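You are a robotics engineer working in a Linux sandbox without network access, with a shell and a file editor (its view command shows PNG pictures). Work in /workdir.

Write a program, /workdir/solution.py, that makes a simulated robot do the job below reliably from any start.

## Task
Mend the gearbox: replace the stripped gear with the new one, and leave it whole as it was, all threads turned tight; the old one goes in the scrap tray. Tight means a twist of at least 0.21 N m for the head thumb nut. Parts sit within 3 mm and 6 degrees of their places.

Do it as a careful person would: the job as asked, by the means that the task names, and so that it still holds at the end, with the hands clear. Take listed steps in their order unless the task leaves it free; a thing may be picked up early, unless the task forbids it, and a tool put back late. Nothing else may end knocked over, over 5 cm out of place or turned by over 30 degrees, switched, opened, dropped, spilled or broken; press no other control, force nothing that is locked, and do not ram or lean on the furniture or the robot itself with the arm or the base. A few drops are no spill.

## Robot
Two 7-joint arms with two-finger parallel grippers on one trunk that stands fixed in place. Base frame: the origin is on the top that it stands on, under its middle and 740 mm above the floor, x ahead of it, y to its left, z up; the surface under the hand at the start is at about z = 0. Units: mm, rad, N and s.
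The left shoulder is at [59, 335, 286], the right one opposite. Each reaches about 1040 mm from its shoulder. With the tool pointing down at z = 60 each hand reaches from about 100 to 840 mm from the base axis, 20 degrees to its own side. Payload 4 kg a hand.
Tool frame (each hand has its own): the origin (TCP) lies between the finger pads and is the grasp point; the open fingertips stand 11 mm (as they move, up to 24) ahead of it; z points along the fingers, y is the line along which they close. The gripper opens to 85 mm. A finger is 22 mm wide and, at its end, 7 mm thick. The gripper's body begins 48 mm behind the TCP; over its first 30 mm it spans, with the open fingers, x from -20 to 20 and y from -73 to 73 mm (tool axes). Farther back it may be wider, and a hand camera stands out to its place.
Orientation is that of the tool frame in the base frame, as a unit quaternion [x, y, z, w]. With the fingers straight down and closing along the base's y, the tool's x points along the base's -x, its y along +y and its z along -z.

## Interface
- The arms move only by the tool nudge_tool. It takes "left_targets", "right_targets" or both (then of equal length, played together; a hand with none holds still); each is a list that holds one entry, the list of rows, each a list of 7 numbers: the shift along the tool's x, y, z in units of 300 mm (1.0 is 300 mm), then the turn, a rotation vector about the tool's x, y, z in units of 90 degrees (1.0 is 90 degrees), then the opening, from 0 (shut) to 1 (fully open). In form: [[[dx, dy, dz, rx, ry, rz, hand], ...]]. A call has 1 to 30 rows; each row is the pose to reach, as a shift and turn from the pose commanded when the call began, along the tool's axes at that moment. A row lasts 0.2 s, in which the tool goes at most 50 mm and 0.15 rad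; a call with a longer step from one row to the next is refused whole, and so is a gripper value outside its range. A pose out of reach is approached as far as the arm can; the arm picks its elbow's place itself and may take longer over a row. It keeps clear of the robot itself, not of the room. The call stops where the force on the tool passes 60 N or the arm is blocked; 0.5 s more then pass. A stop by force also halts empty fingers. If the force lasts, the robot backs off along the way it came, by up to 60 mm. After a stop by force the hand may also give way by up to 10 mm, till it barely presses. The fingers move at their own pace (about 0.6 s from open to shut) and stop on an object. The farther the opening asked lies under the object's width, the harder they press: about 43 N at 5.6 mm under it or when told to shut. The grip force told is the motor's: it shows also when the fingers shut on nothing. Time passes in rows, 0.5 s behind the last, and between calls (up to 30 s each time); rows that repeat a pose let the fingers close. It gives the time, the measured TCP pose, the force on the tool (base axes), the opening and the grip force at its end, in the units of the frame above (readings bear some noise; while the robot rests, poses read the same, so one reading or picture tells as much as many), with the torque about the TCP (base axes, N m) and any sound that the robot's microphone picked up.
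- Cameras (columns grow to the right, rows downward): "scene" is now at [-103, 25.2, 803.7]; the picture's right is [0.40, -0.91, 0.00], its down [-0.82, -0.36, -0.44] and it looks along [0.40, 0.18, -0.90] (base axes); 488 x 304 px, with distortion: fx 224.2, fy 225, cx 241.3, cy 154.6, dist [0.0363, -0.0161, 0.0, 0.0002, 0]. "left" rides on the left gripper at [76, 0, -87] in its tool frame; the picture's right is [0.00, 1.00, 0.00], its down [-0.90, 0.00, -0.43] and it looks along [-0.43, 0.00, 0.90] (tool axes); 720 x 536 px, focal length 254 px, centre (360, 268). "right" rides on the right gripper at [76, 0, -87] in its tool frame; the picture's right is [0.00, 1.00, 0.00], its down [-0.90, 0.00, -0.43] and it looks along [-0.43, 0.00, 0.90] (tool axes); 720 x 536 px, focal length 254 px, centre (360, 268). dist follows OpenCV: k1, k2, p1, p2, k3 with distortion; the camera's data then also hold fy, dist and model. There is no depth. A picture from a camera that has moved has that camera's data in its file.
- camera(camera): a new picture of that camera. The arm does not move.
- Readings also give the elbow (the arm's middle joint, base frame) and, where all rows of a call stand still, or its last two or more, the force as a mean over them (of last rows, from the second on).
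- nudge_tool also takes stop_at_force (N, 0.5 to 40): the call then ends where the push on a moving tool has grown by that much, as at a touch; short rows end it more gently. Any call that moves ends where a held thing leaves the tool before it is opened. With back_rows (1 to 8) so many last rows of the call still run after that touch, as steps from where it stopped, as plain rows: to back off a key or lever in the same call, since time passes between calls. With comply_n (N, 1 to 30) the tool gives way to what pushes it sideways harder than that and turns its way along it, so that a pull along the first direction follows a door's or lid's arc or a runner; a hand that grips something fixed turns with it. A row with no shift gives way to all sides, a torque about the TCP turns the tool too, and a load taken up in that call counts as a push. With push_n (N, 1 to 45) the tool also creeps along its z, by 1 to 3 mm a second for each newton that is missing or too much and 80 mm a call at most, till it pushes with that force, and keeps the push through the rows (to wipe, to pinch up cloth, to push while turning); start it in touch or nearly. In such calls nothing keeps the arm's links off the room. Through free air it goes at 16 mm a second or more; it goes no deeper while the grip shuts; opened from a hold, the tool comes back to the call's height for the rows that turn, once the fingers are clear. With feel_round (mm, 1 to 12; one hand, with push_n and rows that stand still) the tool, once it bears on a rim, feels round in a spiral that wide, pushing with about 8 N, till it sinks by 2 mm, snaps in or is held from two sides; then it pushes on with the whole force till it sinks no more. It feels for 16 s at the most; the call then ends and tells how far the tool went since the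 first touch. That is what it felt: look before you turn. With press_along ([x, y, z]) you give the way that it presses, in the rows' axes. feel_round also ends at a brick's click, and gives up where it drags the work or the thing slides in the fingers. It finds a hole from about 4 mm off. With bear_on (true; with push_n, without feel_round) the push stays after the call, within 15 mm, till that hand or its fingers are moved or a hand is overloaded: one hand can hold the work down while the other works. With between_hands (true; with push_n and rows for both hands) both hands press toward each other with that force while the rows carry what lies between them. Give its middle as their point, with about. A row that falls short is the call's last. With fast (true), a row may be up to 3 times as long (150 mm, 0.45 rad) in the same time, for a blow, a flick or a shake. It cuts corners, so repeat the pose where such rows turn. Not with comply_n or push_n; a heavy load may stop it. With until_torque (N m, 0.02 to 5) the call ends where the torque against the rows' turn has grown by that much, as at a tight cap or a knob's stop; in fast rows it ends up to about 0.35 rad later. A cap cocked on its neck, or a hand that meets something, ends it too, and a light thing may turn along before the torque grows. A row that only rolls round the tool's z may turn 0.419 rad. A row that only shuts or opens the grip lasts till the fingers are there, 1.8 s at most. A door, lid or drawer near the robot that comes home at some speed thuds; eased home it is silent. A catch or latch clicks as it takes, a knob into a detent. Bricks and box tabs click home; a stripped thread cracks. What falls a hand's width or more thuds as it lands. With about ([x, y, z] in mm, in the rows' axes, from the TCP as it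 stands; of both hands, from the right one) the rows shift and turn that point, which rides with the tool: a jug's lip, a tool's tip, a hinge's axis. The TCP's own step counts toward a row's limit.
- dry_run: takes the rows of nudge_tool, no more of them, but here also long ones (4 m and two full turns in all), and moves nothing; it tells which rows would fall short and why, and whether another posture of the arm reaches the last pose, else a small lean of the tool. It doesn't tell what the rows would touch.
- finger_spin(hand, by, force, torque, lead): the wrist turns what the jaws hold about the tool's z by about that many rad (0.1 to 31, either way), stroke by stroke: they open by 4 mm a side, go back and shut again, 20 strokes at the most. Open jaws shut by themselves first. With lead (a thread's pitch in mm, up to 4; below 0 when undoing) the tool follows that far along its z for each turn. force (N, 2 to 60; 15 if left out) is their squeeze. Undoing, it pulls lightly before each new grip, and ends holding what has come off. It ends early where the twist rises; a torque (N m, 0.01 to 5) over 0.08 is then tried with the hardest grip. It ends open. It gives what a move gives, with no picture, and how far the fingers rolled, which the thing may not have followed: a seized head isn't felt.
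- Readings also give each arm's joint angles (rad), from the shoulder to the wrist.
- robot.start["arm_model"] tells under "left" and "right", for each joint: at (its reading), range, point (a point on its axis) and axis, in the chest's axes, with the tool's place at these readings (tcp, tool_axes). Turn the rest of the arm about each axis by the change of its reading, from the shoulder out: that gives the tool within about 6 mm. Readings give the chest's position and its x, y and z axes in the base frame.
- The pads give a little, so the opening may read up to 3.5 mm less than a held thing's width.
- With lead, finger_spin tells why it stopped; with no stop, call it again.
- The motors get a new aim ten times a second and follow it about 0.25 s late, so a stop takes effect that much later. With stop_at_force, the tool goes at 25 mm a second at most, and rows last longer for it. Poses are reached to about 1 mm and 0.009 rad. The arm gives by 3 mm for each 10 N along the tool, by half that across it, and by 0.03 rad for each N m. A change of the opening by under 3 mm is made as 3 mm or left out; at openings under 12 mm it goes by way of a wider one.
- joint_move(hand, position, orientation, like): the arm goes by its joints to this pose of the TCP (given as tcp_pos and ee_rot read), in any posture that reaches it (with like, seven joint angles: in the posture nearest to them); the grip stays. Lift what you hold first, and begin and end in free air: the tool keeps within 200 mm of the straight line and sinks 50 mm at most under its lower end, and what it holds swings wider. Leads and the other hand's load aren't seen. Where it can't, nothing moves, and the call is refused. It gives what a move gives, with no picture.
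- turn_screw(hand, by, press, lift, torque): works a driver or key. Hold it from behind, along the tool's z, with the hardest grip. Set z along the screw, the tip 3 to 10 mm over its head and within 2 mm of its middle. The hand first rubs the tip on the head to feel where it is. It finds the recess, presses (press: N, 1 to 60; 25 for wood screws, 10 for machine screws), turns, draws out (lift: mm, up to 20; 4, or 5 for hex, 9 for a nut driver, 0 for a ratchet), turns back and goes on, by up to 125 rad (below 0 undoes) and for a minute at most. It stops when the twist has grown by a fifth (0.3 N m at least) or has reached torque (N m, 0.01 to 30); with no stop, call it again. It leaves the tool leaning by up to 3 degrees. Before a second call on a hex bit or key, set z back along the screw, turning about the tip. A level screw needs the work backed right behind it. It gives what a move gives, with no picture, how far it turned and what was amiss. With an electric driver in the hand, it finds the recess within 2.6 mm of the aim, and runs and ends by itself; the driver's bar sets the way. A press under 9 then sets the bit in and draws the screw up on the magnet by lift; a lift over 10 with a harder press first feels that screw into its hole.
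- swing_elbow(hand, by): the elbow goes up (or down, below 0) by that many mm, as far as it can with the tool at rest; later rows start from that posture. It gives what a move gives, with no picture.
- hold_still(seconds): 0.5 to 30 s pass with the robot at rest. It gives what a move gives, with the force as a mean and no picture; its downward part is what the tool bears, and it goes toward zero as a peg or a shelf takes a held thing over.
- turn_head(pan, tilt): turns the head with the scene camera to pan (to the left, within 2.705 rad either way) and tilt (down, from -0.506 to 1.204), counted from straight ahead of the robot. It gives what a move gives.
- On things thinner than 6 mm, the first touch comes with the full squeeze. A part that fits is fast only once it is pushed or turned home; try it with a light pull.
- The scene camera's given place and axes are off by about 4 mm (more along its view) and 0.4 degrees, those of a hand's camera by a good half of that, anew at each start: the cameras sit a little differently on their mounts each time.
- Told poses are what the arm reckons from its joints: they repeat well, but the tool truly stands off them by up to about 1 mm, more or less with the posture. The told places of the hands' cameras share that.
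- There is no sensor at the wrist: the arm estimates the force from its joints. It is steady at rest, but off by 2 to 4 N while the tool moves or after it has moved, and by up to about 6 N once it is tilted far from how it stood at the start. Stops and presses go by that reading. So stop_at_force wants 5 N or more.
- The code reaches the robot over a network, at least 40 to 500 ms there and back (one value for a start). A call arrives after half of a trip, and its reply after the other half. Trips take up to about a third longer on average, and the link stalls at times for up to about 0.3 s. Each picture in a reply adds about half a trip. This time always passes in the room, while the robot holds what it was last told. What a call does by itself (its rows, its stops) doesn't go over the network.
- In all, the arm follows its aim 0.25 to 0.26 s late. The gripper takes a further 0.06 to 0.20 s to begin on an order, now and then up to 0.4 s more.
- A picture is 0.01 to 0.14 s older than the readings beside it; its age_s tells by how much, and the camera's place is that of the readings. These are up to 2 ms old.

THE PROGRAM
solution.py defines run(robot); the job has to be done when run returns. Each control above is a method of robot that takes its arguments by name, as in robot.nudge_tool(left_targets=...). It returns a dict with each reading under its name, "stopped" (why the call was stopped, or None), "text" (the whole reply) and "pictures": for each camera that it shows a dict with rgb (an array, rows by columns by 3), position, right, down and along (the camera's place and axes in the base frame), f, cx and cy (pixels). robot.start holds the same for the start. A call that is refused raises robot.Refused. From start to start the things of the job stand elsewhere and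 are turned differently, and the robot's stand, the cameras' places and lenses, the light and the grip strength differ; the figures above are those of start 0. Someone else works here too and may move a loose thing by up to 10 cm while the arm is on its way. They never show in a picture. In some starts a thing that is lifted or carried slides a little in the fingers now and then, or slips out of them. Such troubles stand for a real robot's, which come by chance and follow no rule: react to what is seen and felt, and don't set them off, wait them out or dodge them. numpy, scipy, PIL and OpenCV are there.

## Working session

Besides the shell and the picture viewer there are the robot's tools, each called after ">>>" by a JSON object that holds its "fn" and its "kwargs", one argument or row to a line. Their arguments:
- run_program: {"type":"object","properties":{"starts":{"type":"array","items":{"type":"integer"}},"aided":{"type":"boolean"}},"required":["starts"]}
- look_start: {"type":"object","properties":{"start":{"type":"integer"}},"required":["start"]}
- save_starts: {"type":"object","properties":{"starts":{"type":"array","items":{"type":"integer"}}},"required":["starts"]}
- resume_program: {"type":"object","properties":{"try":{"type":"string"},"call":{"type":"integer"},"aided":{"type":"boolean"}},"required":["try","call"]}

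Start 0 reads:
clock: 0.0
left_tcp_pos: [419.3, 188.6, 331.0]
left_ee_rot: [0.0, 1.0, -0.001, 0.001]
left_wrist_force: [0.0, 0.0, 0.0]
left_wrist_torque: [0.0, 0.0, 0.0]
left_gripper_width: 85.1
left_gripper_force: 0.0
left_joint angles: [-0.171, 0.248, -0.696, 1.559, 0.161, 1.393, 2.602]
left_elbow: [156.2, 354.0, 695.0]
right_tcp_pos: [421.6, -183.8, 384.8]
right_ee_rot: [0.001, 1.0, 0.0, 0.001]
right_wrist_force: [0.0, 0.0, 0.0]
right_wrist_torque: [0.0, 0.0, 0.0]
right_gripper_width: 85.1
right_gripper_force: 0.0
right_joint angles: [-0.227, 0.265, -0.82, 1.388, 0.192, 1.571, 2.564]
right_elbow: [162.0, -360.9, 692.9]
chest position: [-0.1, 0.1, 285.9]
chest axes: [[1.0, 0.0004, 0.0], [-0.0004, 1.0, 0.0], [0.0, 0.0, 1.0]]
head pan, tilt: [0.417, 1.119]
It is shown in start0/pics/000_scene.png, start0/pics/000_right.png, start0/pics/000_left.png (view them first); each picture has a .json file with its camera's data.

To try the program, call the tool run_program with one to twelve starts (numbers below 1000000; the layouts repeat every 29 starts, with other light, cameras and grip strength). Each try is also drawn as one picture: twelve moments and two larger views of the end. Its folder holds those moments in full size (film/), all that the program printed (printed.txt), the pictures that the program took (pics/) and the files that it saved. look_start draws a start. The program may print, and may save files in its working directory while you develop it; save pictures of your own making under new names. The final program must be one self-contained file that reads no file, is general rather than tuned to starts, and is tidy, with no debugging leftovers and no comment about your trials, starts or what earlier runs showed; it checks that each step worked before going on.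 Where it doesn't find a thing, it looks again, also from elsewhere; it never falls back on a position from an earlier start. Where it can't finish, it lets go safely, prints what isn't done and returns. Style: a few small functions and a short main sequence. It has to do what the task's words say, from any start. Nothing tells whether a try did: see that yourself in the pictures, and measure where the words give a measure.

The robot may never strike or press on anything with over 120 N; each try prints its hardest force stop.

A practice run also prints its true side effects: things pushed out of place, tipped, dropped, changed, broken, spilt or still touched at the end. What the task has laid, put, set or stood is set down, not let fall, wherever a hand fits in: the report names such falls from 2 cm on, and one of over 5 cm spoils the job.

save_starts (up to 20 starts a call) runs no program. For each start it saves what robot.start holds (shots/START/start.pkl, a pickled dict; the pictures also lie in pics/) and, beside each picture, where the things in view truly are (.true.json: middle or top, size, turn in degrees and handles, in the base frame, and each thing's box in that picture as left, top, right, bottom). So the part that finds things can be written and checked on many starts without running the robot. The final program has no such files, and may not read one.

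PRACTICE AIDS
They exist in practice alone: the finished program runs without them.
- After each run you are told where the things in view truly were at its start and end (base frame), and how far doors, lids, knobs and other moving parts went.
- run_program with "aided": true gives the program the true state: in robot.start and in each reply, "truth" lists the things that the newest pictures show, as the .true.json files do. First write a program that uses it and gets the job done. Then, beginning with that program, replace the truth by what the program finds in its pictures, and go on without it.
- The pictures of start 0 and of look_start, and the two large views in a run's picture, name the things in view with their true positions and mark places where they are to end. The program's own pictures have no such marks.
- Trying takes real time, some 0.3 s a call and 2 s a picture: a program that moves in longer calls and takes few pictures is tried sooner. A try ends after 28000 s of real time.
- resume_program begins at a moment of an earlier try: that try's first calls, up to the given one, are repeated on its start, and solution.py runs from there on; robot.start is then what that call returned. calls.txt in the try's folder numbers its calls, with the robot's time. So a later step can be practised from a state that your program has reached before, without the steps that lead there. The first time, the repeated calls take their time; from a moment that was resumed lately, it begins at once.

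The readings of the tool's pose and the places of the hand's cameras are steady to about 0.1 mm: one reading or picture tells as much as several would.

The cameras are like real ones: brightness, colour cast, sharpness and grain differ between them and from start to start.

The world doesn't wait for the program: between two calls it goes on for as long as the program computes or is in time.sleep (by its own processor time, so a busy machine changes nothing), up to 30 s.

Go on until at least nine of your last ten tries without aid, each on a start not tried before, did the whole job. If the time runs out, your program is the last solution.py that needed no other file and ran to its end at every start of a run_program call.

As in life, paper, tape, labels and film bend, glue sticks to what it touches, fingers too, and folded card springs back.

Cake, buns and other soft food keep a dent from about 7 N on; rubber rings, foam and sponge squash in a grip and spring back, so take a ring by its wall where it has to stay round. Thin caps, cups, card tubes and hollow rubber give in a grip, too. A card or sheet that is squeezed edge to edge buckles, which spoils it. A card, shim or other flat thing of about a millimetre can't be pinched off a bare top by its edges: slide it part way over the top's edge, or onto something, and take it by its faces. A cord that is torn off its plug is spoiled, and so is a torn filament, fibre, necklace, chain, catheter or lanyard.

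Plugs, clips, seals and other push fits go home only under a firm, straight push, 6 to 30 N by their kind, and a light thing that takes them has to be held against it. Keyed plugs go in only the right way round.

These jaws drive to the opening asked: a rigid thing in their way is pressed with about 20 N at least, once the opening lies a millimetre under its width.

```bash
cd /workdir; ls -laR . | head -50; cat start0/pics/*.json; nproc; free -g; python3 -V
```

```text
.:
total 16
drwxr-xr-x  4 agent agent 4096 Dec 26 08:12 .
drwxr-xr-x 22 root  root  4096 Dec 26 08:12 ..
drwxr-xr-x  2 agent agent 4096 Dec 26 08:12 pics
drwxr-xr-x  3 agent agent 4096 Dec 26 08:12 start0

./pics:
total 8
drwxr-xr-x 2 agent agent 4096 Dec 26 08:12 .
drwxr-xr-x 4 agent agent 4096 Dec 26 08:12 ..

./start0:
total 12
drwxr-xr-x 3 agent agent 4096 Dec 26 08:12 .
drwxr-xr-x 4 agent agent 4096 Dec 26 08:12 ..
drwxr-xr-x 2 agent agent 4096 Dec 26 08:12 pics

./start0/pics:
total 1360
drwxr-xr-x 2 agent agent   4096 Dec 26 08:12 .
drwxr-xr-x 3 agent agent   4096 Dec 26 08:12 ..
-rw-r--r-- 1 agent agent    193 Jan  1  1970 000_left.json
-rw-r--r-- 1 agent agent 509335 Jan  1  1970 000_left.png
-rw-r--r-- 1 agent agent    193 Jan  1  1970 000_right.json
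-rw-r--r-- 1 agent agent 605714 Jan  1  1970 000_right.png
-rw-r--r-- 1 agent agent    269 Jan  1  1970 000_scene.json
-rw-r--r-- 1 agent agent 252467 Jan  1  1970 000_scene.png
{"position": [343.0, 188.5, 418.2], "right": [-0.0008, 1.0, -0.0014], "down": [0.9018, 0.0013, 0.4323], "along": [0.4323, -0.001, -0.9018], "f": 254.2, "cx": 360.0, "cy": 268.0, "age_s": 0.045}{"position": [344.9, -183.7, 471.2], "right": [0.0008, 1.0, 0.0005], "down": [0.9021, -0.0008, 0.4317], "along": [0.4317, 0.0002, -0.9021], "f": 254.2, "cx": 360.0, "cy": 268.0, "age_s": 0.019}{"position": [-103.0, 25.2, 803.7], "right": [0.4047, -0.9144, 0.0], "down": [-0.8225, -0.364, -0.4369], "along": [0.3995, 0.1768, -0.8995], "f": 224.2, "cx": 241.3, "cy": 154.6, "fy": 225.0, "dist": [0.0363, -0.0161, 0.0, 0.0002, 0], "model": "radial", "age_s": 0.017}2
               total        used        free      shared  buff/cache   available
Mem:               3           0           3           0           0           3
Swap:              0           0           0
Python 3.13.15
```

View /workdir/start0/pics/000_scene.png

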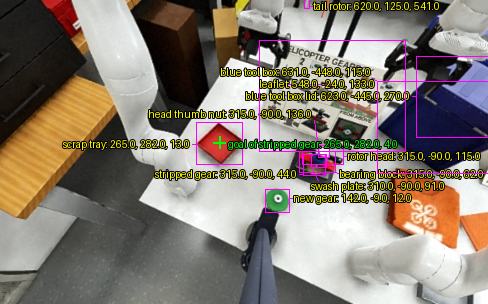

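View /workdir/start0/pics/000_right.png

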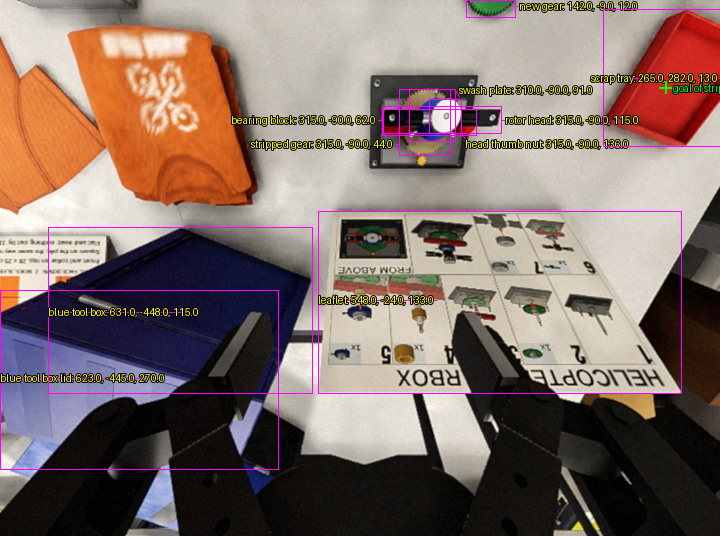

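View /workdir/start0/pics/000_left.png

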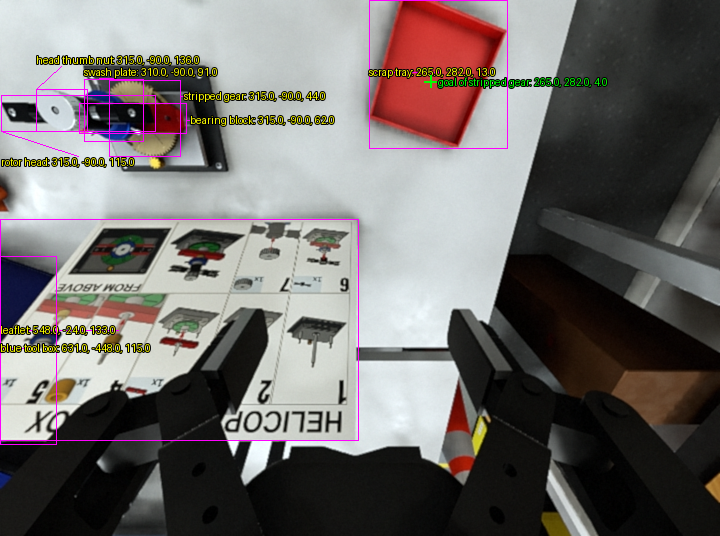

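>>> {"fn": "save_starts", "kwargs": {
  "starts": [0,1,2,3,4,5,6,7,8,9,10,11,12,13,14]
}}

```text
shots/0: start.pkl, pics/000_scene.true.json, pics/000_right.true.json, pics/000_left.true.json
shots/1: start.pkl, pics/000_scene.true.json, pics/000_right.true.json, pics/000_left.true.json
shots/2: start.pkl, pics/000_scene.true.json, pics/000_right.true.json, pics/000_left.true.json
shots/3: start.pkl, pics/000_scene.true.json, pics/000_right.true.json, pics/000_left.true.json
shots/4: start.pkl, pics/000_scene.true.json, pics/000_right.true.json, pics/000_left.true.json
shots/5: start.pkl, pics/000_scene.true.json, pics/000_right.true.json, pics/000_left.true.json
shots/6: start.pkl, pics/000_scene.true.json, pics/000_right.true.json, pics/000_left.true.json
shots/7: start.pkl, pics/000_scene.true.json, pics/000_right.true.json, pics/000_left.true.json
shots/8: start.pkl, pics/000_scene.true.json, pics/000_right.true.json, pics/000_left.true.json
shots/9: start.pkl, pics/000_scene.true.json, pics/000_right.true.json, pics/000_left.true.json
shots/10: start.pkl, pics/000_scene.true.json, pics/000_right.true.json, pics/000_left.true.json
shots/11: start.pkl, pics/000_scene.true.json, pics/000_right.true.json, pics/000_left.true.json
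shots/12: start.pkl, pics/000_scene.true.json, pics/000_right.true.json, pics/000_left.true.json
shots/13: start.pkl, pics/000_scene.true.json, pics/000_right.true.json, pics/000_left.true.json
shots/14: start.pkl, pics/000_scene.true.json, pics/000_right.true.json, pics/000_left.true.json
```

>>> {"fn": "look_start", "kwargs": {
  "start": 1
}}

```text
clock: 0.0
left_tcp_pos: [417.6, 192.2, 328.0]
left_ee_rot: [0.0, 1.0, 0.0, 0.0]
left_wrist_force: [0.0, 0.0, 0.0]
left_wrist_torque: [0.0, 0.0, 0.0]
left_gripper_width: 85.2
left_gripper_force: 0.0
left_joint angles: [-0.106, 0.227, -0.593, 1.576, 0.129, 1.379, 2.641]
left_elbow: [149.8, 346.1, 696.9]
right_tcp_pos: [403.4, -221.0, 379.9]
right_ee_rot: [-0.001, 1.0, 0.001, 0.001]
right_wrist_force: [0.0, 0.0, 0.0]
right_wrist_torque: [0.0, 0.0, 0.0]
right_gripper_width: 85.2
right_gripper_force: 0.1
right_joint angles: [-0.656, 0.33, -1.323, 1.482, 0.319, 1.574, 2.489]
right_elbow: [156.9, -417.0, 686.0]
chest position: [0.1, -0.1, 285.9]
chest axes: [[1.0, 0.0004, 0.0], [-0.0004, 1.0, 0.0], [0.0, 0.0, 1.0]]
head pan, tilt: [0.255, 1.19]
pictures: runs/002_start1/pics/000_scene.png, runs/002_start1/pics/000_right.png, runs/002_start1/pics/000_left.png
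```

```bash
cd /workdir; ls -R shots/0; cat shots/0/pics/000_scene.true.json; echo; python3 -c "
import pickle
d=pickle.load(open('shots/0/start.pkl','rb'))
for k,v in d.items():
    if k=='pictures':
        for c,p in v.items(): print(c,{a:(b if a!='rgb' else b.shape) for a,b in p.items()})
    else: print(k,':',v)
"; pip list 2>/dev/null
```

```text
shots/0:
pics
start.pkl

shots/0/pics:
000_left.json
000_left.png
000_left.true.json
000_right.json
000_right.png
000_right.true.json
000_scene.json
000_scene.png
000_scene.true.json
{"time_s": 0.0, "things": [{"name": "new gear", "centre": [142.0, -9.0, 12.0], "size": [83.0, 83.0, 23.0], "yaw": 178.0, "tilt": 0, "foot_top_z": [0.0, 23.0], "box": [265, 189, 289, 212]}, {"name": "bearing block", "centre": [315.0, -90.0, 62.0], "size": [128.0, 30.0, 12.0], "yaw": -90.0, "tilt": 0, "foot_top_z": [56.0, 68.0], "box": [299, 151, 335, 172]}, {"name": "swash plate", "centre": [310.0, -90.0, 91.0], "size": [62.0, 58.0, 18.0], "yaw": -90.0, "tilt": 0, "foot_top_z": [82.0, 100.0], "box": [311, 154, 326, 167]}, {"name": "rotor head", "centre": [315.0, -90.0, 115.0], "size": [134.0, 30.0, 30.0], "yaw": -90.0, "tilt": 0, "foot_top_z": [100.0, 130.0], "box": [302, 145, 343, 164]}, {"name": "head thumb nut", "centre": [315.0, -90.0, 136.0], "size": [32.0, 32.0, 13.0], "yaw": -90.0, "tilt": 0, "foot_top_z": [130.0, 143.0], "box": [318, 147, 329, 157]}, {"name": "stripped gear", "centre": [315.0, -90.0, 44.0], "size": [83.0, 83.0, 23.0], "yaw": -90.0, "tilt": 0, "foot_top_z": [32.0, 55.0], "box": [303, 154, 325, 175]}, {"name": "scrap tray", "top": [265.0, 282.0, 4.0], "size": [120.0, 120.0], "yaw": 164.0}, {"name": "tail rotor", "centre": [620.0, 125.0, 541.0], "moves": "turns", "axis": [0.0, 1.0, 0.0], "pivot": [629.0, 125.0, 568.0], "now":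 -0.0, "shut_open": [0.0, 360.0], "box": [304, -3, 309, 8]}, {"name": "blue tool box lid", "centre": [623.0, -445.0, 270.0], "handles": [[703.0, -511.0, 273.0]], "moves": "turns", "axis": [-0.42, -0.91, 0.0], "pivot": [538.0, -405.0, 230.0], "now": -0.0, "shut_open": [0.0, 100.0], "box": [416, 56, 491, 137]}, {"name": "leaflet", "centre": [548.0, -24.0, 133.0], "size": [420.0, 193.0, 265.0], "yaw": -90.0, "tilt": 0, "foot_top_z": [0.0, 265.0], "box": [259, 40, 405, 151]}, {"name": "scrap tray", "centre": [265.0, 282.0, 13.0], "size": [130.0, 130.0, 26.0], "yaw": 164.0, "tilt": 0, "foot_top_z": [0.0, 26.0], "box": [196, 122, 242, 164]}, {"name": "blue tool box", "centre": [631.0, -448.0, 115.0], "size": [260.0, 200.0, 230.0], "yaw": 65.0, "tilt": 0, "foot_top_z": [0.0, 230.0], "box": [377, 81, 491, 173]}]}
stopped : None
text : clock: 0.0
left_tcp_pos: [419.3, 188.6, 331.0]
left_ee_rot: [0.0, 1.0, -0.001, 0.001]
left_wrist_force: [0.0, 0.0, 0.0]
left_wrist_torque: [0.0, 0.0, 0.0]
left_gripper_width: 85.1
left_gripper_force: 0.0
left_joint angles: [-0.171, 0.248, -0.696, 1.559, 0.161, 1.393, 2.602]
left_elbow: [156.2, 354.0, 695.0]
right_tcp_pos: [421.6, -183.8, 384.8]
right_ee_rot: [0.001, 1.0, 0.0, 0.001]
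right_wrist_force: [0.0, 0.0, 0.0]
right_wrist_torque: [0.0, 0.0, 0.0]
right_gripper_width: 85.1
right_gripper_force: 0.0
right_joint angles: [-0.227, 0.265, -0.82, 1.388, 0.192, 1.571, 2.564]
right_elbow: [162.0, -360.9, 692.9]
chest position: [-0.1, 0.1, 285.9]
chest axes: [[1.0, 0.0004, 0.0], [-0.0004, 1.0, 0.0], [0.0, 0.0, 1.0]]
head pan, tilt: [0.417, 1.119]
clock : 0.0
left_tcp_pos : [419.3, 188.6, 331.0]
left_ee_rot : [0.0, 1.0, -0.001, 0.001]
left_wrist_force : [0.0, 0.0, 0.0]
left_wrist_torque : [0.0, 0.0, 0.0]
left_gripper_width : 85.1
left_gripper_force : 0.0
left_joint angles : [-0.171, 0.248, -0.696, 1.559, 0.161, 1.393, 2.602]
left_elbow : [156.2, 354.0, 695.0]
right_tcp_pos : [421.6, -183.8, 384.8]
right_ee_rot : [0.001, 1.0, 0.0, 0.001]
right_wrist_force : [0.0, 0.0, 0.0]
right_wrist_torque : [0.0, 0.0, 0.0]
right_gripper_width : 85.1
right_gripper_force : 0.0
right_joint angles : [-0.227, 0.265, -0.82, 1.388, 0.192, 1.571, 2.564]
right_elbow : [162.0, -360.9, 692.9]
chest position : [-0.1, 0.1, 285.9]
chest axes : [[1.0, 0.0004, 0.0], [-0.0004, 1.0, 0.0], [0.0, 0.0, 1.0]]
head pan, tilt : [0.417, 1.119]
scene {'position': array([-103. ,   25.2,  803.7]), 'right': array([ 0.4047, -0.9144,  0.    ]), 'down': array([-0.8225, -0.364 , -0.4369]), 'along': array([ 0.3995,  0.1768, -0.8995]), 'f': 224.2, 'cx': 241.3, 'cy': 154.6, 'fy': 225.0, 'dist': array([ 0.0363, -0.0161,  0.    ,  0.0002,  0.    ]), 'model': 'radial', 'age_s': 0.017, 'rgb': (304, 488, 3)}
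right {'position': array([ 344.9, -183.7,  471.2]), 'right': array([8.e-04, 1.e+00, 5.e-04]), 'down': array([ 9.021e-01, -8.000e-04,  4.317e-01]), 'along': array([ 4.317e-01,  2.000e-04, -9.021e-01]), 'f': 254.2, 'cx': 360.0, 'cy': 268.0, 'age_s': 0.019, 'rgb': (536, 720, 3)}
left {'position': array([343. , 188.5, 418.2]), 'right': array([-8.0e-04,  1.0e+00, -1.4e-03]), 'down': array([0.9018, 0.0013, 0.4323]), 'along': array([ 0.4323, -0.001 , -0.9018]), 'f': 254.2, 'cx': 360.0, 'cy': 268.0, 'age_s': 0.045, 'rgb': (536, 720, 3)}
arm_model : {'left': {'at': [-0.17017, 0.24766, -0.69639, 1.55823, 0.1604, 1.39207, 2.60281], 'range': [[-3.05433, 3.05433], [-2.19911, 2.19911], [-3.05433, 3.05433], [0.03491, 2.53073], [-3.05433, 3.05433], [-2.04204, 2.04204], [-3.05433, 3.05433]], 'point': [[60.0, 330.0, -128.3], [59.1, 335.3, 0.0], [108.8, 350.3, 204.0], [156.6, 353.6, 409.0], [329.5, 242.7, 373.3], [418.9, 189.0, 354.7], [419.1, 188.7, 187.2]], 'axis': [[0.0, 0.0, -1.0], [-0.1694, 0.9855, 0.0], [0.2416, 0.0415, 0.9695], [0.4829, 0.8614, -0.1572], [0.8446, -0.5056, -0.1759], [0.5136, 0.858, 0.0], [0.0017, -0.001, -1.0]], 'slides': [False, False, False, False, False, False, False], 'tcp': [419.4, 188.5, 45.2], 'tool_axes': [[-1.0, 0.0005, -0.0017], [0.0005, 1.0, -0.001], [0.0017, -0.001, -1.0]]}, 'right': {'at': [-0.22619, 0.26494, -0.8203, 1.38701, 0.19268, 1.57027, 2.56354], 'range': [[-3.05433, 3.05433], [-2.19911, 2.19911], [-3.05433, 3.05433], [0.03491, 2.53073], [-3.05433, 3.05433], [-2.04204, 2.04204], [-3.05433, 3.05433]], 'point': [[60.0, -330.0, -128.3], [58.8, -335.2, 0.0], [111.1, -353.8, 203.1], [161.4, -360.9, 407.3], [332.7, -242.1, 408.7], [421.4, -184.2, 408.8], [421.5, -184.0, 241.3]], 'axis': [[0.0, 0.0, 1.0], [0.2242, 0.9745, 0.0], [-0.2553, 0.0587, -0.9651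], [-0.5349, 0.8229, 0.1916], [-0.8385, -0.5449, -0.0007], [-0.5449, 0.8385, 0.0], [-0.001, -0.0007, 1.0]], 'slides': [False, False, False, False, False, False, False], 'tcp': [421.7, -183.9, 99.3], 'tool_axes': [[-1.0, 0.0018, -0.001], [0.0018, 1.0, 0.0007], [0.001, 0.0007, -1.0]]}}
```

View /workdir/runs/002_start1/pics/000_scene.png

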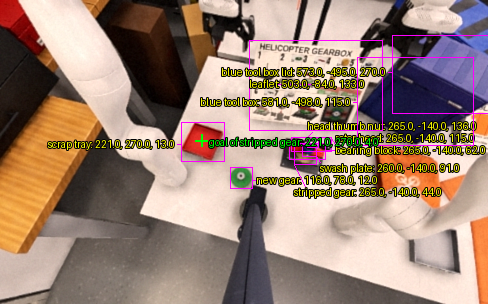

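View /workdir/runs/002_start1/pics/000_left.png

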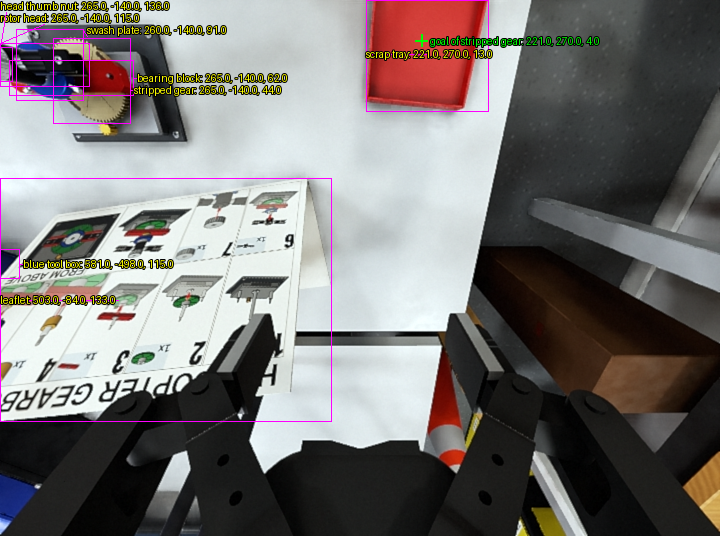

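>>> {"fn": "save_starts", "kwargs": {
  "starts": [15,16,17,18,19,20,21,22,23,24,25,26,27,28]
}}

```text
shots/15: start.pkl, pics/000_scene.true.json, pics/000_right.true.json, pics/000_left.true.json
shots/16: start.pkl, pics/000_scene.true.json, pics/000_right.true.json, pics/000_left.true.json
shots/17: start.pkl, pics/000_scene.true.json, pics/000_right.true.json, pics/000_left.true.json
shots/18: start.pkl, pics/000_scene.true.json, pics/000_right.true.json, pics/000_left.true.json
shots/19: start.pkl, pics/000_scene.true.json, pics/000_right.true.json, pics/000_left.true.json
shots/20: start.pkl, pics/000_scene.true.json, pics/000_right.true.json, pics/000_left.true.json
shots/21: start.pkl, pics/000_scene.true.json, pics/000_right.true.json, pics/000_left.true.json
shots/22: start.pkl, pics/000_scene.true.json, pics/000_right.true.json, pics/000_left.true.json
shots/23: start.pkl, pics/000_scene.true.json, pics/000_right.true.json, pics/000_left.true.json
shots/24: start.pkl, pics/000_scene.true.json, pics/000_right.true.json, pics/000_left.true.json
shots/25: start.pkl, pics/000_scene.true.json, pics/000_right.true.json, pics/000_left.true.json
shots/26: start.pkl, pics/000_scene.true.json, pics/000_right.true.json, pics/000_left.true.json
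shots/27: start.pkl, pics/000_scene.true.json, pics/000_right.true.json, pics/000_left.true.json
shots/28: start.pkl, pics/000_scene.true.json, pics/000_right.true.json, pics/000_left.true.json
```

```bash
cd /workdir; cat > tab.py <<'E'
import json,glob,pickle,sys
for s in range(29):
    T={}
    for c in ['scene','left','right']:
        try:
            for t in json.load(open(f'shots/{s}/pics/000_{c}.true.json'))['things']:
                if 'centre' in t: T[t['name']]=t
        except Exception as e: pass
    try: d=pickle.load(open(f'shots/{s}/start.pkl','rb'))
    except: continue
    print(s, d['left_tcp_pos'], d['right_tcp_pos'], d['head pan, tilt'], d['chest position'])
    print('   ', '; '.join(f"{k}:{[int(x) for x in v['centre']]} {v.get('yaw')}" for k,v in sorted(T.items()) if k not in('tail rotor','blue tool box lid')))
E
python3 tab.py
```

```text
0 [419.3, 188.6, 331.0] [421.6, -183.8, 384.8] [0.417, 1.119] [-0.1, 0.1, 285.9]
    bearing block:[315, -90, 62] -90.0; blue tool box:[631, -448, 115] 65.0; head thumb nut:[315, -90, 136] -90.0; leaflet:[548, -24, 133] -90.0; new gear:[142, -9, 12] 178.0; rotor head:[315, -90, 115] -90.0; scrap tray:[265, 282, 13] 164.0; stripped gear:[315, -90, 44] -90.0; swash plate:[310, -90, 91] -90.0
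1 [417.6, 192.2, 328.0] [403.4, -221.0, 379.9] [0.255, 1.19] [0.1, -0.1, 285.9]
    bearing block:[265, -140, 62] -90.0; blue tool box:[581, -498, 115] 65.0; head thumb nut:[265, -140, 136] -90.0; leaflet:[503, -84, 133] -82.0; new gear:[116, 78, 12] -72.0; rotor head:[265, -140, 115] -90.0; scrap tray:[221, 270, 13] -95.0; stripped gear:[265, -140, 44] -90.0; swash plate:[260, -140, 91] -90.0
2 [331.1, 179.0, 386.6] [349.6, -136.6, 407.6] [0.56, 1.073] [0.1, 0.0, 285.7]
    bearing block:[315, -90, 62] -90.0; head thumb nut:[315, -90, 136] -90.0; leaflet:[516, 22, 133] -77.0; new gear:[193, 65, 12] 178.0; rotor head:[315, -90, 115] -90.0; scrap tray:[253, 325, 13] -127.0; stripped gear:[315, -90, 44] -90.0; swash plate:[310, -90, 91] -90.0
3 [428.8, 165.5, 360.0] [362.2, -101.1, 412.0] [0.346, 1.201] [0.1, 0.1, 286.0]
    bearing block:[315, -90, 62] -90.0; head thumb nut:[315, -90, 136] -90.0; leaflet:[512, -36, 133] -84.0; new gear:[166, -13, 12] 51.0; rotor head:[315, -90, 115] -90.0; scrap tray:[219, 324, 13] -64.0; stripped gear:[315, -90, 44] -90.0; swash plate:[310, -90, 91] -90.0
4 [403.3, 220.6, 341.1] [373.2, -47.2, 339.3] [0.073, 1.066] [0.1, 0.1, 285.8]
    bearing block:[315, -90, 62] -90.0; head thumb nut:[315, -90, 136] -90.0; leaflet:[527, 138, 133] -86.0; new gear:[167, 193, 12] 156.0; rotor head:[315, -90, 115] -90.0; scrap tray:[315, 352, 13] -87.0; stripped gear:[315, -90, 44] -90.0; swash plate:[310, -90, 91] -90.0
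5 [467.2, 277.9, 320.0] [426.8, -171.3, 371.7] [0.232, 1.201] [0.0, -0.0, 285.9]
    bearing block:[265, -90, 62] -90.0; blue tool box:[581, -448, 115] 65.0; head thumb nut:[265, -90, 136] -90.0; leaflet:[492, -8, 133] -91.0; new gear:[158, 120, 12] -50.0; rotor head:[265, -90, 115] -90.0; scrap tray:[241, 279, 13] -95.0; stripped gear:[265, -90, 44] -90.0; swash plate:[260, -90, 91] -90.0
6 [357.4, 116.7, 397.3] [422.4, -181.5, 360.0] [0.182, 1.129] [-0.1, -0.3, 286.0]
    bearing block:[315, -140, 62] -90.0; head thumb nut:[315, -140, 136] -90.0; leaflet:[556, -64, 133] -81.0; new gear:[172, 34, 12] -131.0; rotor head:[315, -140, 115] -90.0; scrap tray:[288, 285, 13] -73.0; stripped gear:[315, -140, 44] -90.0; swash plate:[310, -140, 91] -90.0
7 [433.9, 153.2, 333.4] [423.5, -179.7, 346.7] [-0.079, 1.082] [0.0, -0.1, 285.8]
    bearing block:[265, -140, 62] -90.0; blue tool box:[581, -498, 115] 65.0; head thumb nut:[265, -140, 136] -90.0; leaflet:[535, -75, 133] -86.0; new gear:[195, 69, 12] -61.0; rotor head:[265, -140, 115] -90.0; scrap tray:[248, 261, 13] -95.0; stripped gear:[265, -140, 44] -90.0; swash plate:[260, -140, 91] -90.0
8 [438.3, 138.8, 343.7] [332.2, -176.8, 395.0] [0.279, 1.121] [-0.0, -0.1, 285.8]
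    bearing block:[265, -140, 62] -90.0; head thumb nut:[265, -140, 136] -90.0; leaflet:[544, -92, 133] -96.0; new gear:[234, 67, 12] 27.0; rotor head:[265, -140, 115] -90.0; scrap tray:[257, 293, 13] -110.0; stripped gear:[265, -140, 44] -90.0; swash plate:[260, -140, 91] -90.0
9 [443.9, 121.7, 331.4] [330.3, -180.4, 420.4] [-0.044, 1.121] [-0.2, 0.1, 285.8]
    bearing block:[265, -140, 62] -90.0; head thumb nut:[265, -140, 136] -90.0; leaflet:[517, 24, 133] -87.0; new gear:[237, 63, 12] 94.0; rotor head:[265, -140, 115] -90.0; scrap tray:[288, 229, 13] 29.0; stripped gear:[265, -140, 44] -90.0; swash plate:[260, -140, 91] -90.0
10 [455.5, 296.4, 328.5] [433.4, -152.5, 353.5] [0.173, 1.091] [-0.0, -0.1, 285.8]
    bearing block:[315, -90, 62] -90.0; blue tool box:[631, -448, 115] 65.0; head thumb nut:[315, -90, 136] -90.0; leaflet:[530, -12, 133] -84.0; new gear:[245, 86, 12] 96.0; rotor head:[315, -90, 115] -90.0; scrap tray:[299, 307, 13] 41.0; stripped gear:[315, -90, 44] -90.0; swash plate:[310, -90, 91] -90.0
11 [351.8, 132.5, 381.1] [394.7, -235.0, 366.9] [-0.005, 1.117] [-0.2, 0.0, 285.6]
    bearing block:[315, -140, 62] -90.0; blue tool box:[631, -498, 115] 65.0; folded orange t-shirt:[320, -523, 31] -89.0; head thumb nut:[315, -140, 136] -90.0; leaflet:[568, -105, 133] -94.0; new gear:[216, 14, 12] 74.0; rotor head:[315, -140, 115] -90.0; scrap tray:[326, 263, 13] -81.0; stripped gear:[315, -140, 44] -90.0; swash plate:[310, -140, 91] -90.0
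12 [348.4, 141.3, 408.6] [321.6, -195.3, 419.4] [0.061, 1.147] [0.1, 0.1, 285.7]
    bearing block:[265, -140, 62] -90.0; head thumb nut:[265, -140, 136] -90.0; leaflet:[543, -92, 133] -86.0; new gear:[212, 51, 12] -76.0; rotor head:[265, -140, 115] -90.0; scrap tray:[245, 278, 13] -66.0; stripped gear:[265, -140, 44] -90.0; swash plate:[260, -140, 91] -90.0
13 [419.8, 187.3, 334.5] [418.4, -191.8, 369.2] [0.421, 1.148] [-0.2, 0.1, 285.6]
    bearing block:[265, -140, 62] -90.0; blue tool box:[581, -498, 115] 65.0; head thumb nut:[265, -140, 136] -90.0; leaflet:[553, -14, 133] -93.0; new gear:[256, 74, 12] 149.0; rotor head:[265, -140, 115] -90.0; scrap tray:[227, 286, 13] -85.0; stripped gear:[265, -140, 44] -90.0; swash plate:[260, -140, 91] -90.0
14 [425.7, 174.6, 373.0] [437.5, -141.6, 319.5] [0.136, 1.178] [0.1, 0.0, 285.9]
    bearing block:[315, -90, 62] -90.0; blue tool box:[631, -448, 115] 65.0; head thumb nut:[315, -90, 136] -90.0; leaflet:[548, -27, 133] -99.0; new gear:[161, -18, 12] 36.0; rotor head:[315, -90, 115] -90.0; scrap tray:[205, 278, 13] -85.0; stripped gear:[315, -90, 44] -90.0; swash plate:[310, -90, 91] -90.0
15 [429.8, 163.1, 342.7] [341.1, -158.8, 395.8] [0.246, 1.133] [-0.1, 0.0, 285.8]
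    bearing block:[265, -140, 62] -90.0; head thumb nut:[265, -140, 136] -90.0; leaflet:[480, -64, 133] -99.0; new gear:[141, 47, 12] 8.0; rotor head:[265, -140, 115] -90.0; scrap tray:[341, 256, 13] -108.0; stripped gear:[265, -140, 44] -90.0; swash plate:[260, -140, 91] -90.0
16 [365.6, 87.1, 411.2] [407.9, -212.2, 382.0] [-0.377, 1.201] [-0.2, 0.1, 285.8]
    bearing block:[265, -140, 62] -90.0; blue tool box:[581, -498, 115] 65.0; head thumb nut:[265, -140, 136] -90.0; leaflet:[519, -25, 133] -97.0; new gear:[116, 214, 12] -145.0; rotor head:[265, -140, 115] -90.0; stripped gear:[265, -140, 44] -90.0; swash plate:[260, -140, 91] -90.0
17 [461.9, 286.0, 362.2] [443.0, -124.1, 341.1] [0.216, 1.127] [0.1, 0.1, 285.6]
    bearing block:[315, -90, 62] -90.0; blue tool box:[631, -448, 115] 65.0; head thumb nut:[315, -90, 136] -90.0; leaflet:[538, 15, 133] -82.0; new gear:[165, 130, 12] -138.0; rotor head:[315, -90, 115] -90.0; scrap tray:[240, 301, 13] -77.0; stripped gear:[315, -90, 44] -90.0; swash plate:[310, -90, 91] -90.0
18 [359.0, 111.8, 415.2] [342.9, -153.3, 421.0] [0.178, 1.11] [-0.0, -0.1, 285.8]
    bearing block:[265, -140, 62] -90.0; head thumb nut:[265, -140, 136] -90.0; leaflet:[522, -36, 133] -87.0; new gear:[214, 59, 12] 177.0; rotor head:[265, -140, 115] -90.0; scrap tray:[301, 248, 13] 117.0; stripped gear:[265, -140, 44] -90.0; swash plate:[260, -140, 91] -90.0
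19 [335.8, 168.6, 377.1] [411.0, -208.1, 389.2] [-0.183, 1.201] [0.0, 0.2, 285.9]
    bearing block:[315, -90, 62] -90.0; blue tool box:[631, -448, 115] 65.0; head thumb nut:[315, -90, 136] -90.0; leaflet:[580, -29, 133] -93.0; new gear:[150, 31, 12] 77.0; rotor head:[315, -90, 115] -90.0; scrap tray:[346, 269, 13] -39.0; stripped gear:[315, -90, 44] -90.0; swash plate:[310, -90, 91] -90.0
20 [343.4, 152.2, 397.9] [329.7, -181.1, 413.6] [0.002, 1.129] [-0.0, 0.2, 285.8]
    bearing block:[315, -140, 62] -90.0; head thumb nut:[315, -140, 136] -90.0; leaflet:[548, -50, 133] -80.0; new gear:[249, 116, 12] -177.0; rotor head:[315, -140, 115] -90.0; scrap tray:[409, 270, 13] -105.0; stripped gear:[315, -140, 44] -90.0; swash plate:[310, -140, 91] -90.0
21 [362.5, 101.0, 392.4] [374.1, -267.6, 371.0] [-0.086, 1.169] [-0.0, 0.0, 285.8]
    bearing block:[265, -140, 62] -90.0; blue tool box:[581, -498, 115] 65.0; folded orange t-shirt:[279, -518, 10] -91.0; head thumb nut:[265, -140, 136] -90.0; leaflet:[549, -15, 133] -95.0; new gear:[231, 13, 12] 25.0; rotor head:[265, -140, 115] -90.0; scrap tray:[201, 181, 13] -172.0; stripped gear:[265, -140, 44] -90.0; swash plate:[260, -140, 91] -90.0
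22 [421.1, 184.4, 327.5] [338.4, -163.5, 427.7] [-0.093, 1.094] [0.0, -0.0, 285.6]
    bearing block:[265, -140, 62] -90.0; head thumb nut:[265, -140, 136] -90.0; leaflet:[555, -80, 133] -90.0; new gear:[250, 57, 12] -179.0; rotor head:[265, -140, 115] -90.0; scrap tray:[397, 270, 13] -80.0; stripped gear:[265, -140, 44] -90.0; swash plate:[260, -140, 91] -90.0
23 [343.9, 151.7, 410.1] [408.2, -211.6, 365.0] [0.138, 1.201] [0.0, -0.0, 285.7]
    bearing block:[265, -140, 62] -90.0; blue tool box:[581, -498, 115] 65.0; head thumb nut:[265, -140, 136] -90.0; leaflet:[534, -29, 133] -94.0; new gear:[254, 78, 12] -10.0; rotor head:[265, -140, 115] -90.0; scrap tray:[253, 282, 13] -53.0; stripped gear:[265, -140, 44] -90.0; swash plate:[260, -140, 91] -90.0
24 [330.0, 180.0, 383.8] [367.0, -79.3, 358.8] [0.506, 1.201] [-0.0, -0.0, 285.8]
    bearing block:[315, -90, 62] -90.0; head thumb nut:[315, -90, 136] -90.0; leaflet:[585, 52, 133] -92.0; new gear:[396, 221, 12] -137.0; rotor head:[315, -90, 115] -90.0; scrap tray:[219, 294, 13] -102.0; stripped gear:[315, -90, 44] -90.0; swash plate:[310, -90, 91] -90.0
25 [333.9, 173.0, 425.9] [352.7, -130.6, 422.8] [0.267, 1.129] [-0.1, -0.1, 285.7]
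    bearing block:[265, -90, 62] -90.0; head thumb nut:[265, -90, 136] -90.0; leaflet:[502, -23, 133] -81.0; new gear:[213, 75, 12] 130.0; rotor head:[265, -90, 115] -90.0; stripped gear:[265, -90, 44] -90.0; swash plate:[260, -90, 91] -90.0
26 [357.8, 115.2, 412.0] [434.6, -150.2, 334.1] [0.058, 1.148] [0.0, 0.2, 285.7]
    bearing block:[265, -140, 62] -90.0; blue tool box:[581, -498, 115] 65.0; head thumb nut:[265, -140, 136] -90.0; leaflet:[498, -43, 133] -90.0; new gear:[212, 100, 12] -27.0; rotor head:[265, -140, 115] -90.0; stripped gear:[265, -140, 44] -90.0; swash plate:[260, -140, 91] -90.0
27 [482.2, 250.9, 330.4] [344.0, -154.0, 427.5] [0.489, 1.021] [0.1, -0.1, 285.8]
    bearing block:[315, -90, 62] -90.0; head thumb nut:[315, -90, 136] -90.0; leaflet:[554, 105, 133] -82.0; new gear:[251, 88, 12] -119.0; rotor head:[315, -90, 115] -90.0; scrap tray:[234, 291, 13] 158.0; stripped gear:[315, -90, 44] -90.0; swash plate:[310, -90, 91] -90.0
28 [323.7, 191.2, 384.3] [367.2, -83.4, 407.6] [0.351, 1.061] [0.1, 0.1, 285.8]
    bearing block:[315, -90, 62] -90.0; head thumb nut:[315, -90, 136] -90.0; leaflet:[516, 8, 133] -82.0; new gear:[293, 164, 12] 117.0; rotor head:[315, -90, 115] -90.0; scrap tray:[347, 352, 13] -86.0; stripped gear:[315, -90, 44] -90.0; swash plate:[310, -90, 91] -90.0
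```

```bash
cd /workdir; python3 -c "
import pickle,numpy as np,cv2
ims=[]
for s in range(12):
    d=pickle.load(open(f'shots/{s}/start.pkl','rb'))
    ims.append(d['pictures']['scene']['rgb'])
M=np.vstack([np.hstack(ims[i*3:i*3+3]) for i in range(4)])
cv2.imwrite('m.png',M[:,:,::-1])
d=pickle.load(open(f'shots/0/start.pkl','rb'))
a=d['pictures']['right']['rgb'][200:400,320:690][::-1,::-1]
cv2.imwrite('l.png',cv2.resize(a,None,fx=4,fy=4,interpolation=cv2.INTER_CUBIC)[:,:,::-1])
"
```

```text
(no output)
```

View /workdir/m.png

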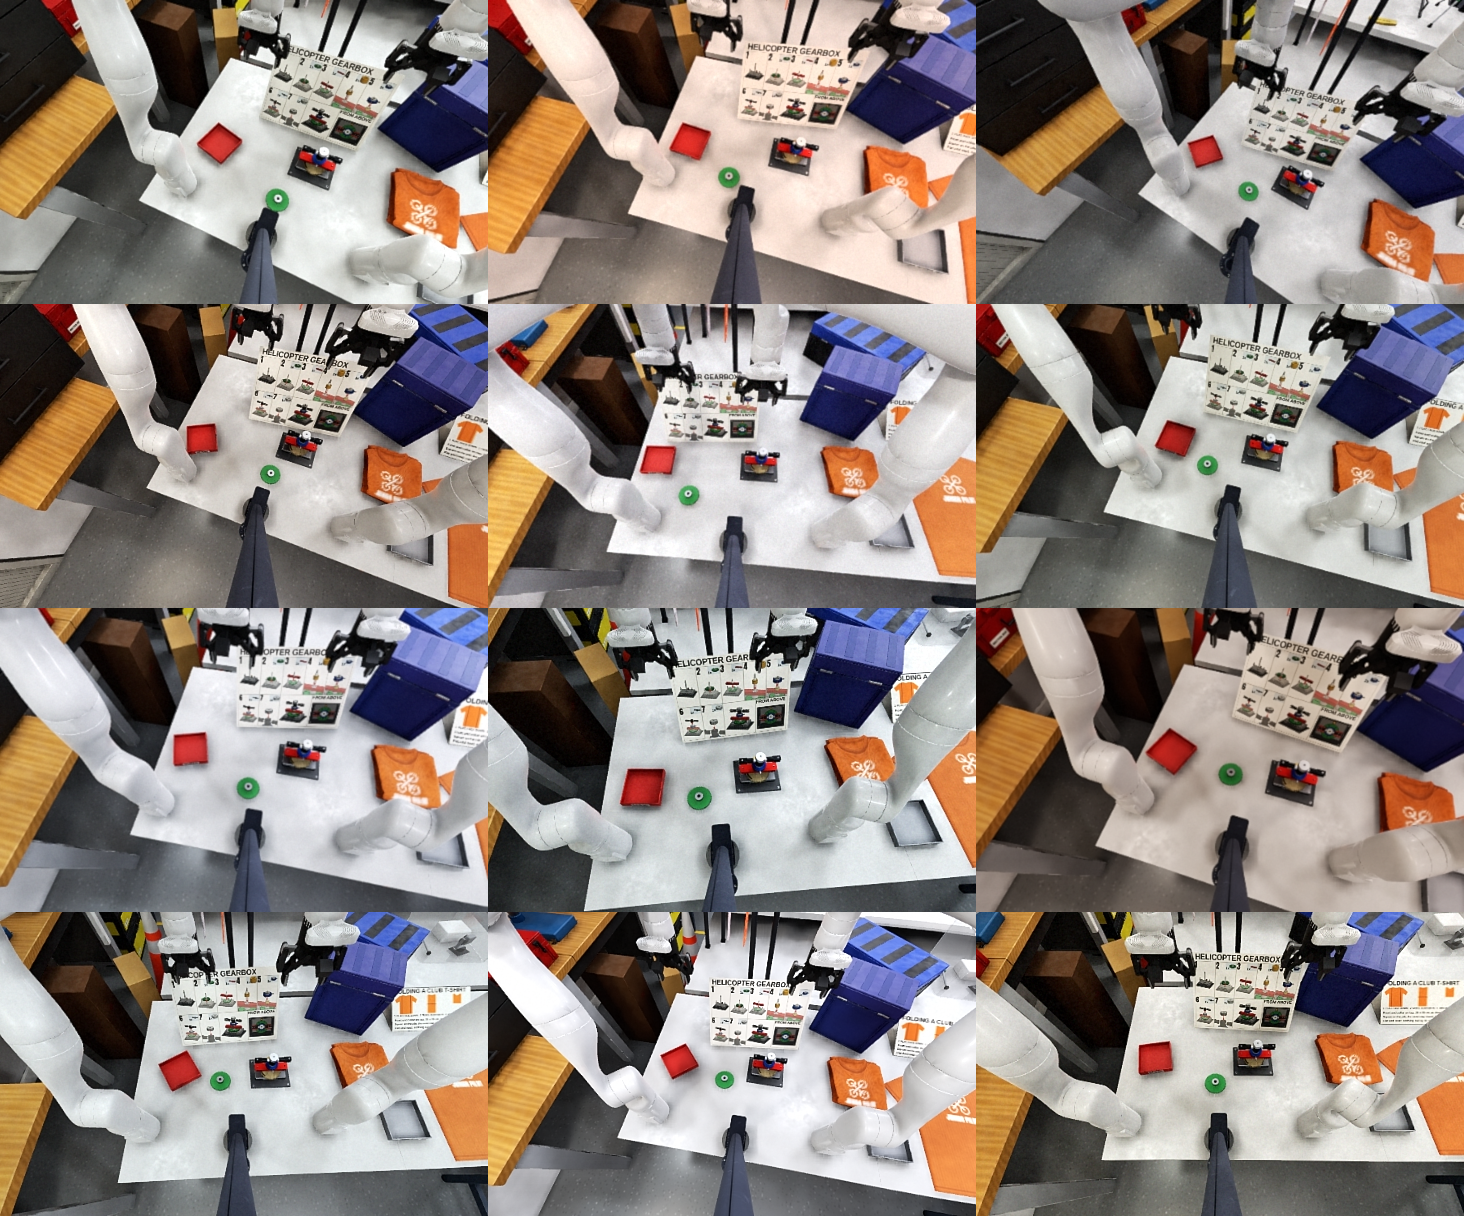

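View /workdir/l.png

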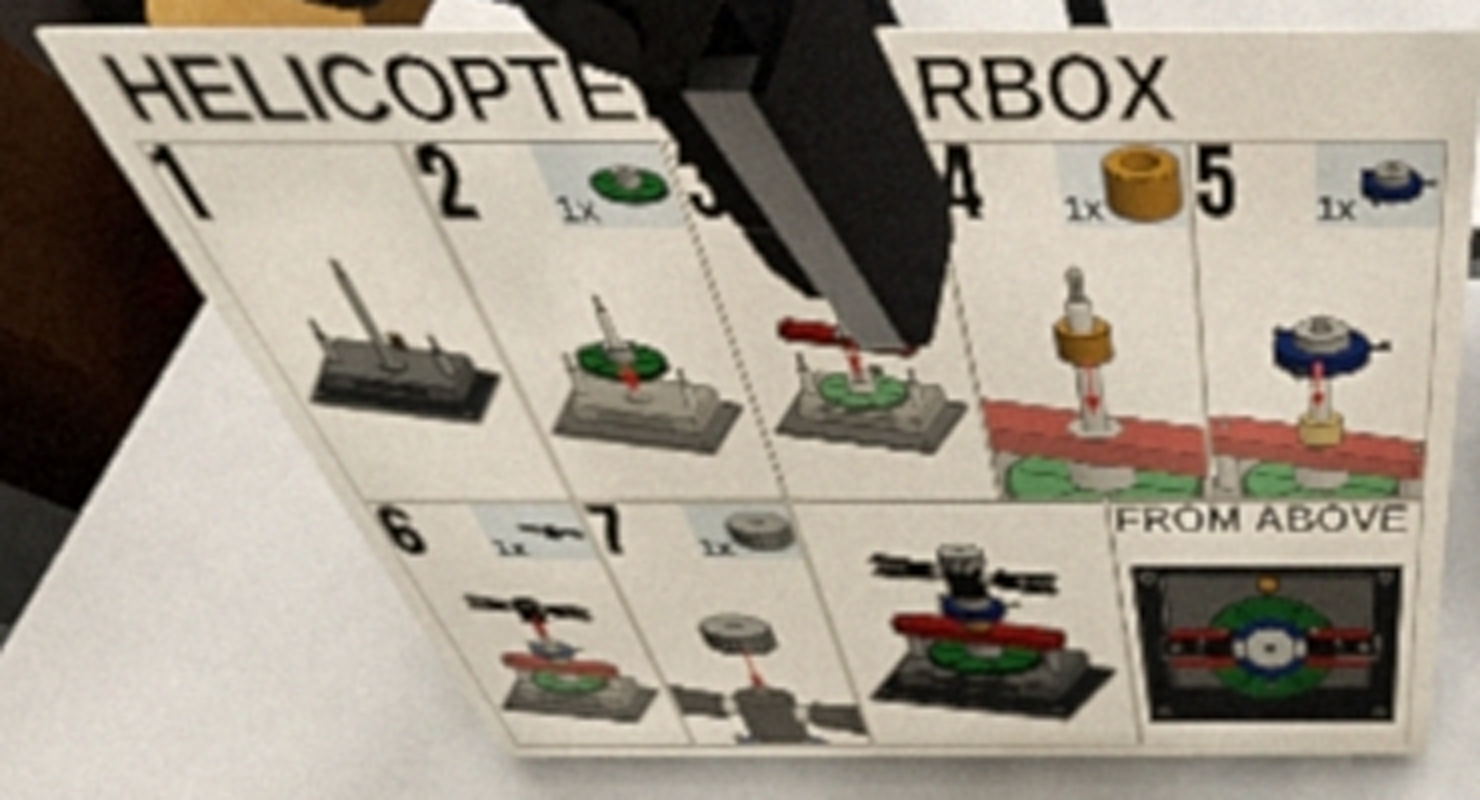

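```bash
cd /workdir; mkdir -p dev; cat > dev/base.py <<'E'
import math
import numpy as np
import cv2
from scipy.spatial.transform import Rotation as Rot

CAM_AT = np.array([76.0, 0.0, -87.0])
CAM_ALONG = np.array([-0.4317, 0.0, 0.902])

def down(yaw=0.0, pitch=0.0):
    """Tool pointing down; yaw about base z, pitch about the tool's y."""
    return (Rot.from_euler('z', yaw, degrees=True) * Rot.from_quat([0, 1, 0, 0]) * Rot.from_euler('y', pitch, degrees=True))

class Hand:
    def __init__(self, robot, side):
        self.robot, self.side = robot, side
        self.read(robot.start)
        self.grip = min(1.0, self.width / 85.0)
    def read(self, r):
        s = self.side
        self.last = r
        self.pos = np.array(r[s + '_tcp_pos'], float)
        self.rot = Rot.from_quat(r[s + '_ee_rot'])
        self.force = np.array(r[s + '_wrist_force'], float)
        self.torque = np.array(r[s + '_wrist_torque'], float)
        self.width = r[s + '_gripper_width']
        return r
    def rows(self, rows, **kw):
        return self.read(self.robot.nudge_tool(**{self.side + '_targets': [rows]}, **kw))
    def go(self, pos, rot=None, grip=None, step=40.0, hold=0, **kw):
        rot = self.rot if rot is None else rot
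        if grip is not None: self.grip = grip
        while True:
            d = self.rot.inv().apply(np.array(pos, float) - self.pos)
            w = (self.rot.inv() * rot).as_rotvec()
            n = max(1, math.ceil(np.linalg.norm(d) / step), math.ceil(np.linalg.norm(w) / 0.14))
            m = min(n, 30 - hold)
            rows = [[*(d * k / n / 300), *(w * k / n / (math.pi / 2)), self.grip] for k in range(1, m + 1)]
            rows += [rows[-1]] * hold
            r = self.rows([[float(x) for x in q] for q in rows], **kw)
            if m == n or r['stopped']: return r
    def look_at(self, target, dist, yaw, pitch):
        R = down(yaw, pitch)
        cam = np.array(target) - R.apply(CAM_ALONG) * dist
        return self.go(cam - R.apply(CAM_AT), R)
E
cat dev/base.py > solution.py; cat >> solution.py <<'E'
def run(robot):
    R = Hand(robot, 'right'); L = Hand(robot, 'left')
    print(robot.start.get('truth'))
    c = np.array([315., -90, 0])
    r = R.go([315, -90, 300], down(0)); print(r['text']); print(r.keys(), r['pictures'].keys())
    for p, yaw, pitch in [([315,-90,200],0,0), ([315,-90,170],0,0), ([390,-90,180],0,0),([340,-90,250],0,0)]:
        r = R.go(p, down(yaw, pitch)); print(r['text'])
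        r = robot.camera(camera='right'); print(r['text'])
    print(r.get('truth'))
    for p, yaw, pitch in [([330,-90,260],0,20),([330,-90,260],90,0), ([315,-160,180],90,0), ([315,-190,120],90,0), ([315,-190,120],90,25),([315,-200,70],90,35),([315,-200,220],90,0), ([220,-90,220],0,0),([230,-90,100],0,0),([240,-90,90],0,25),([240,-90,200],0,0)]:
        r = R.go(p, down(yaw, pitch)); print(r['text'])
        r = robot.camera(camera='right')
E
```

```text
(no output)
```

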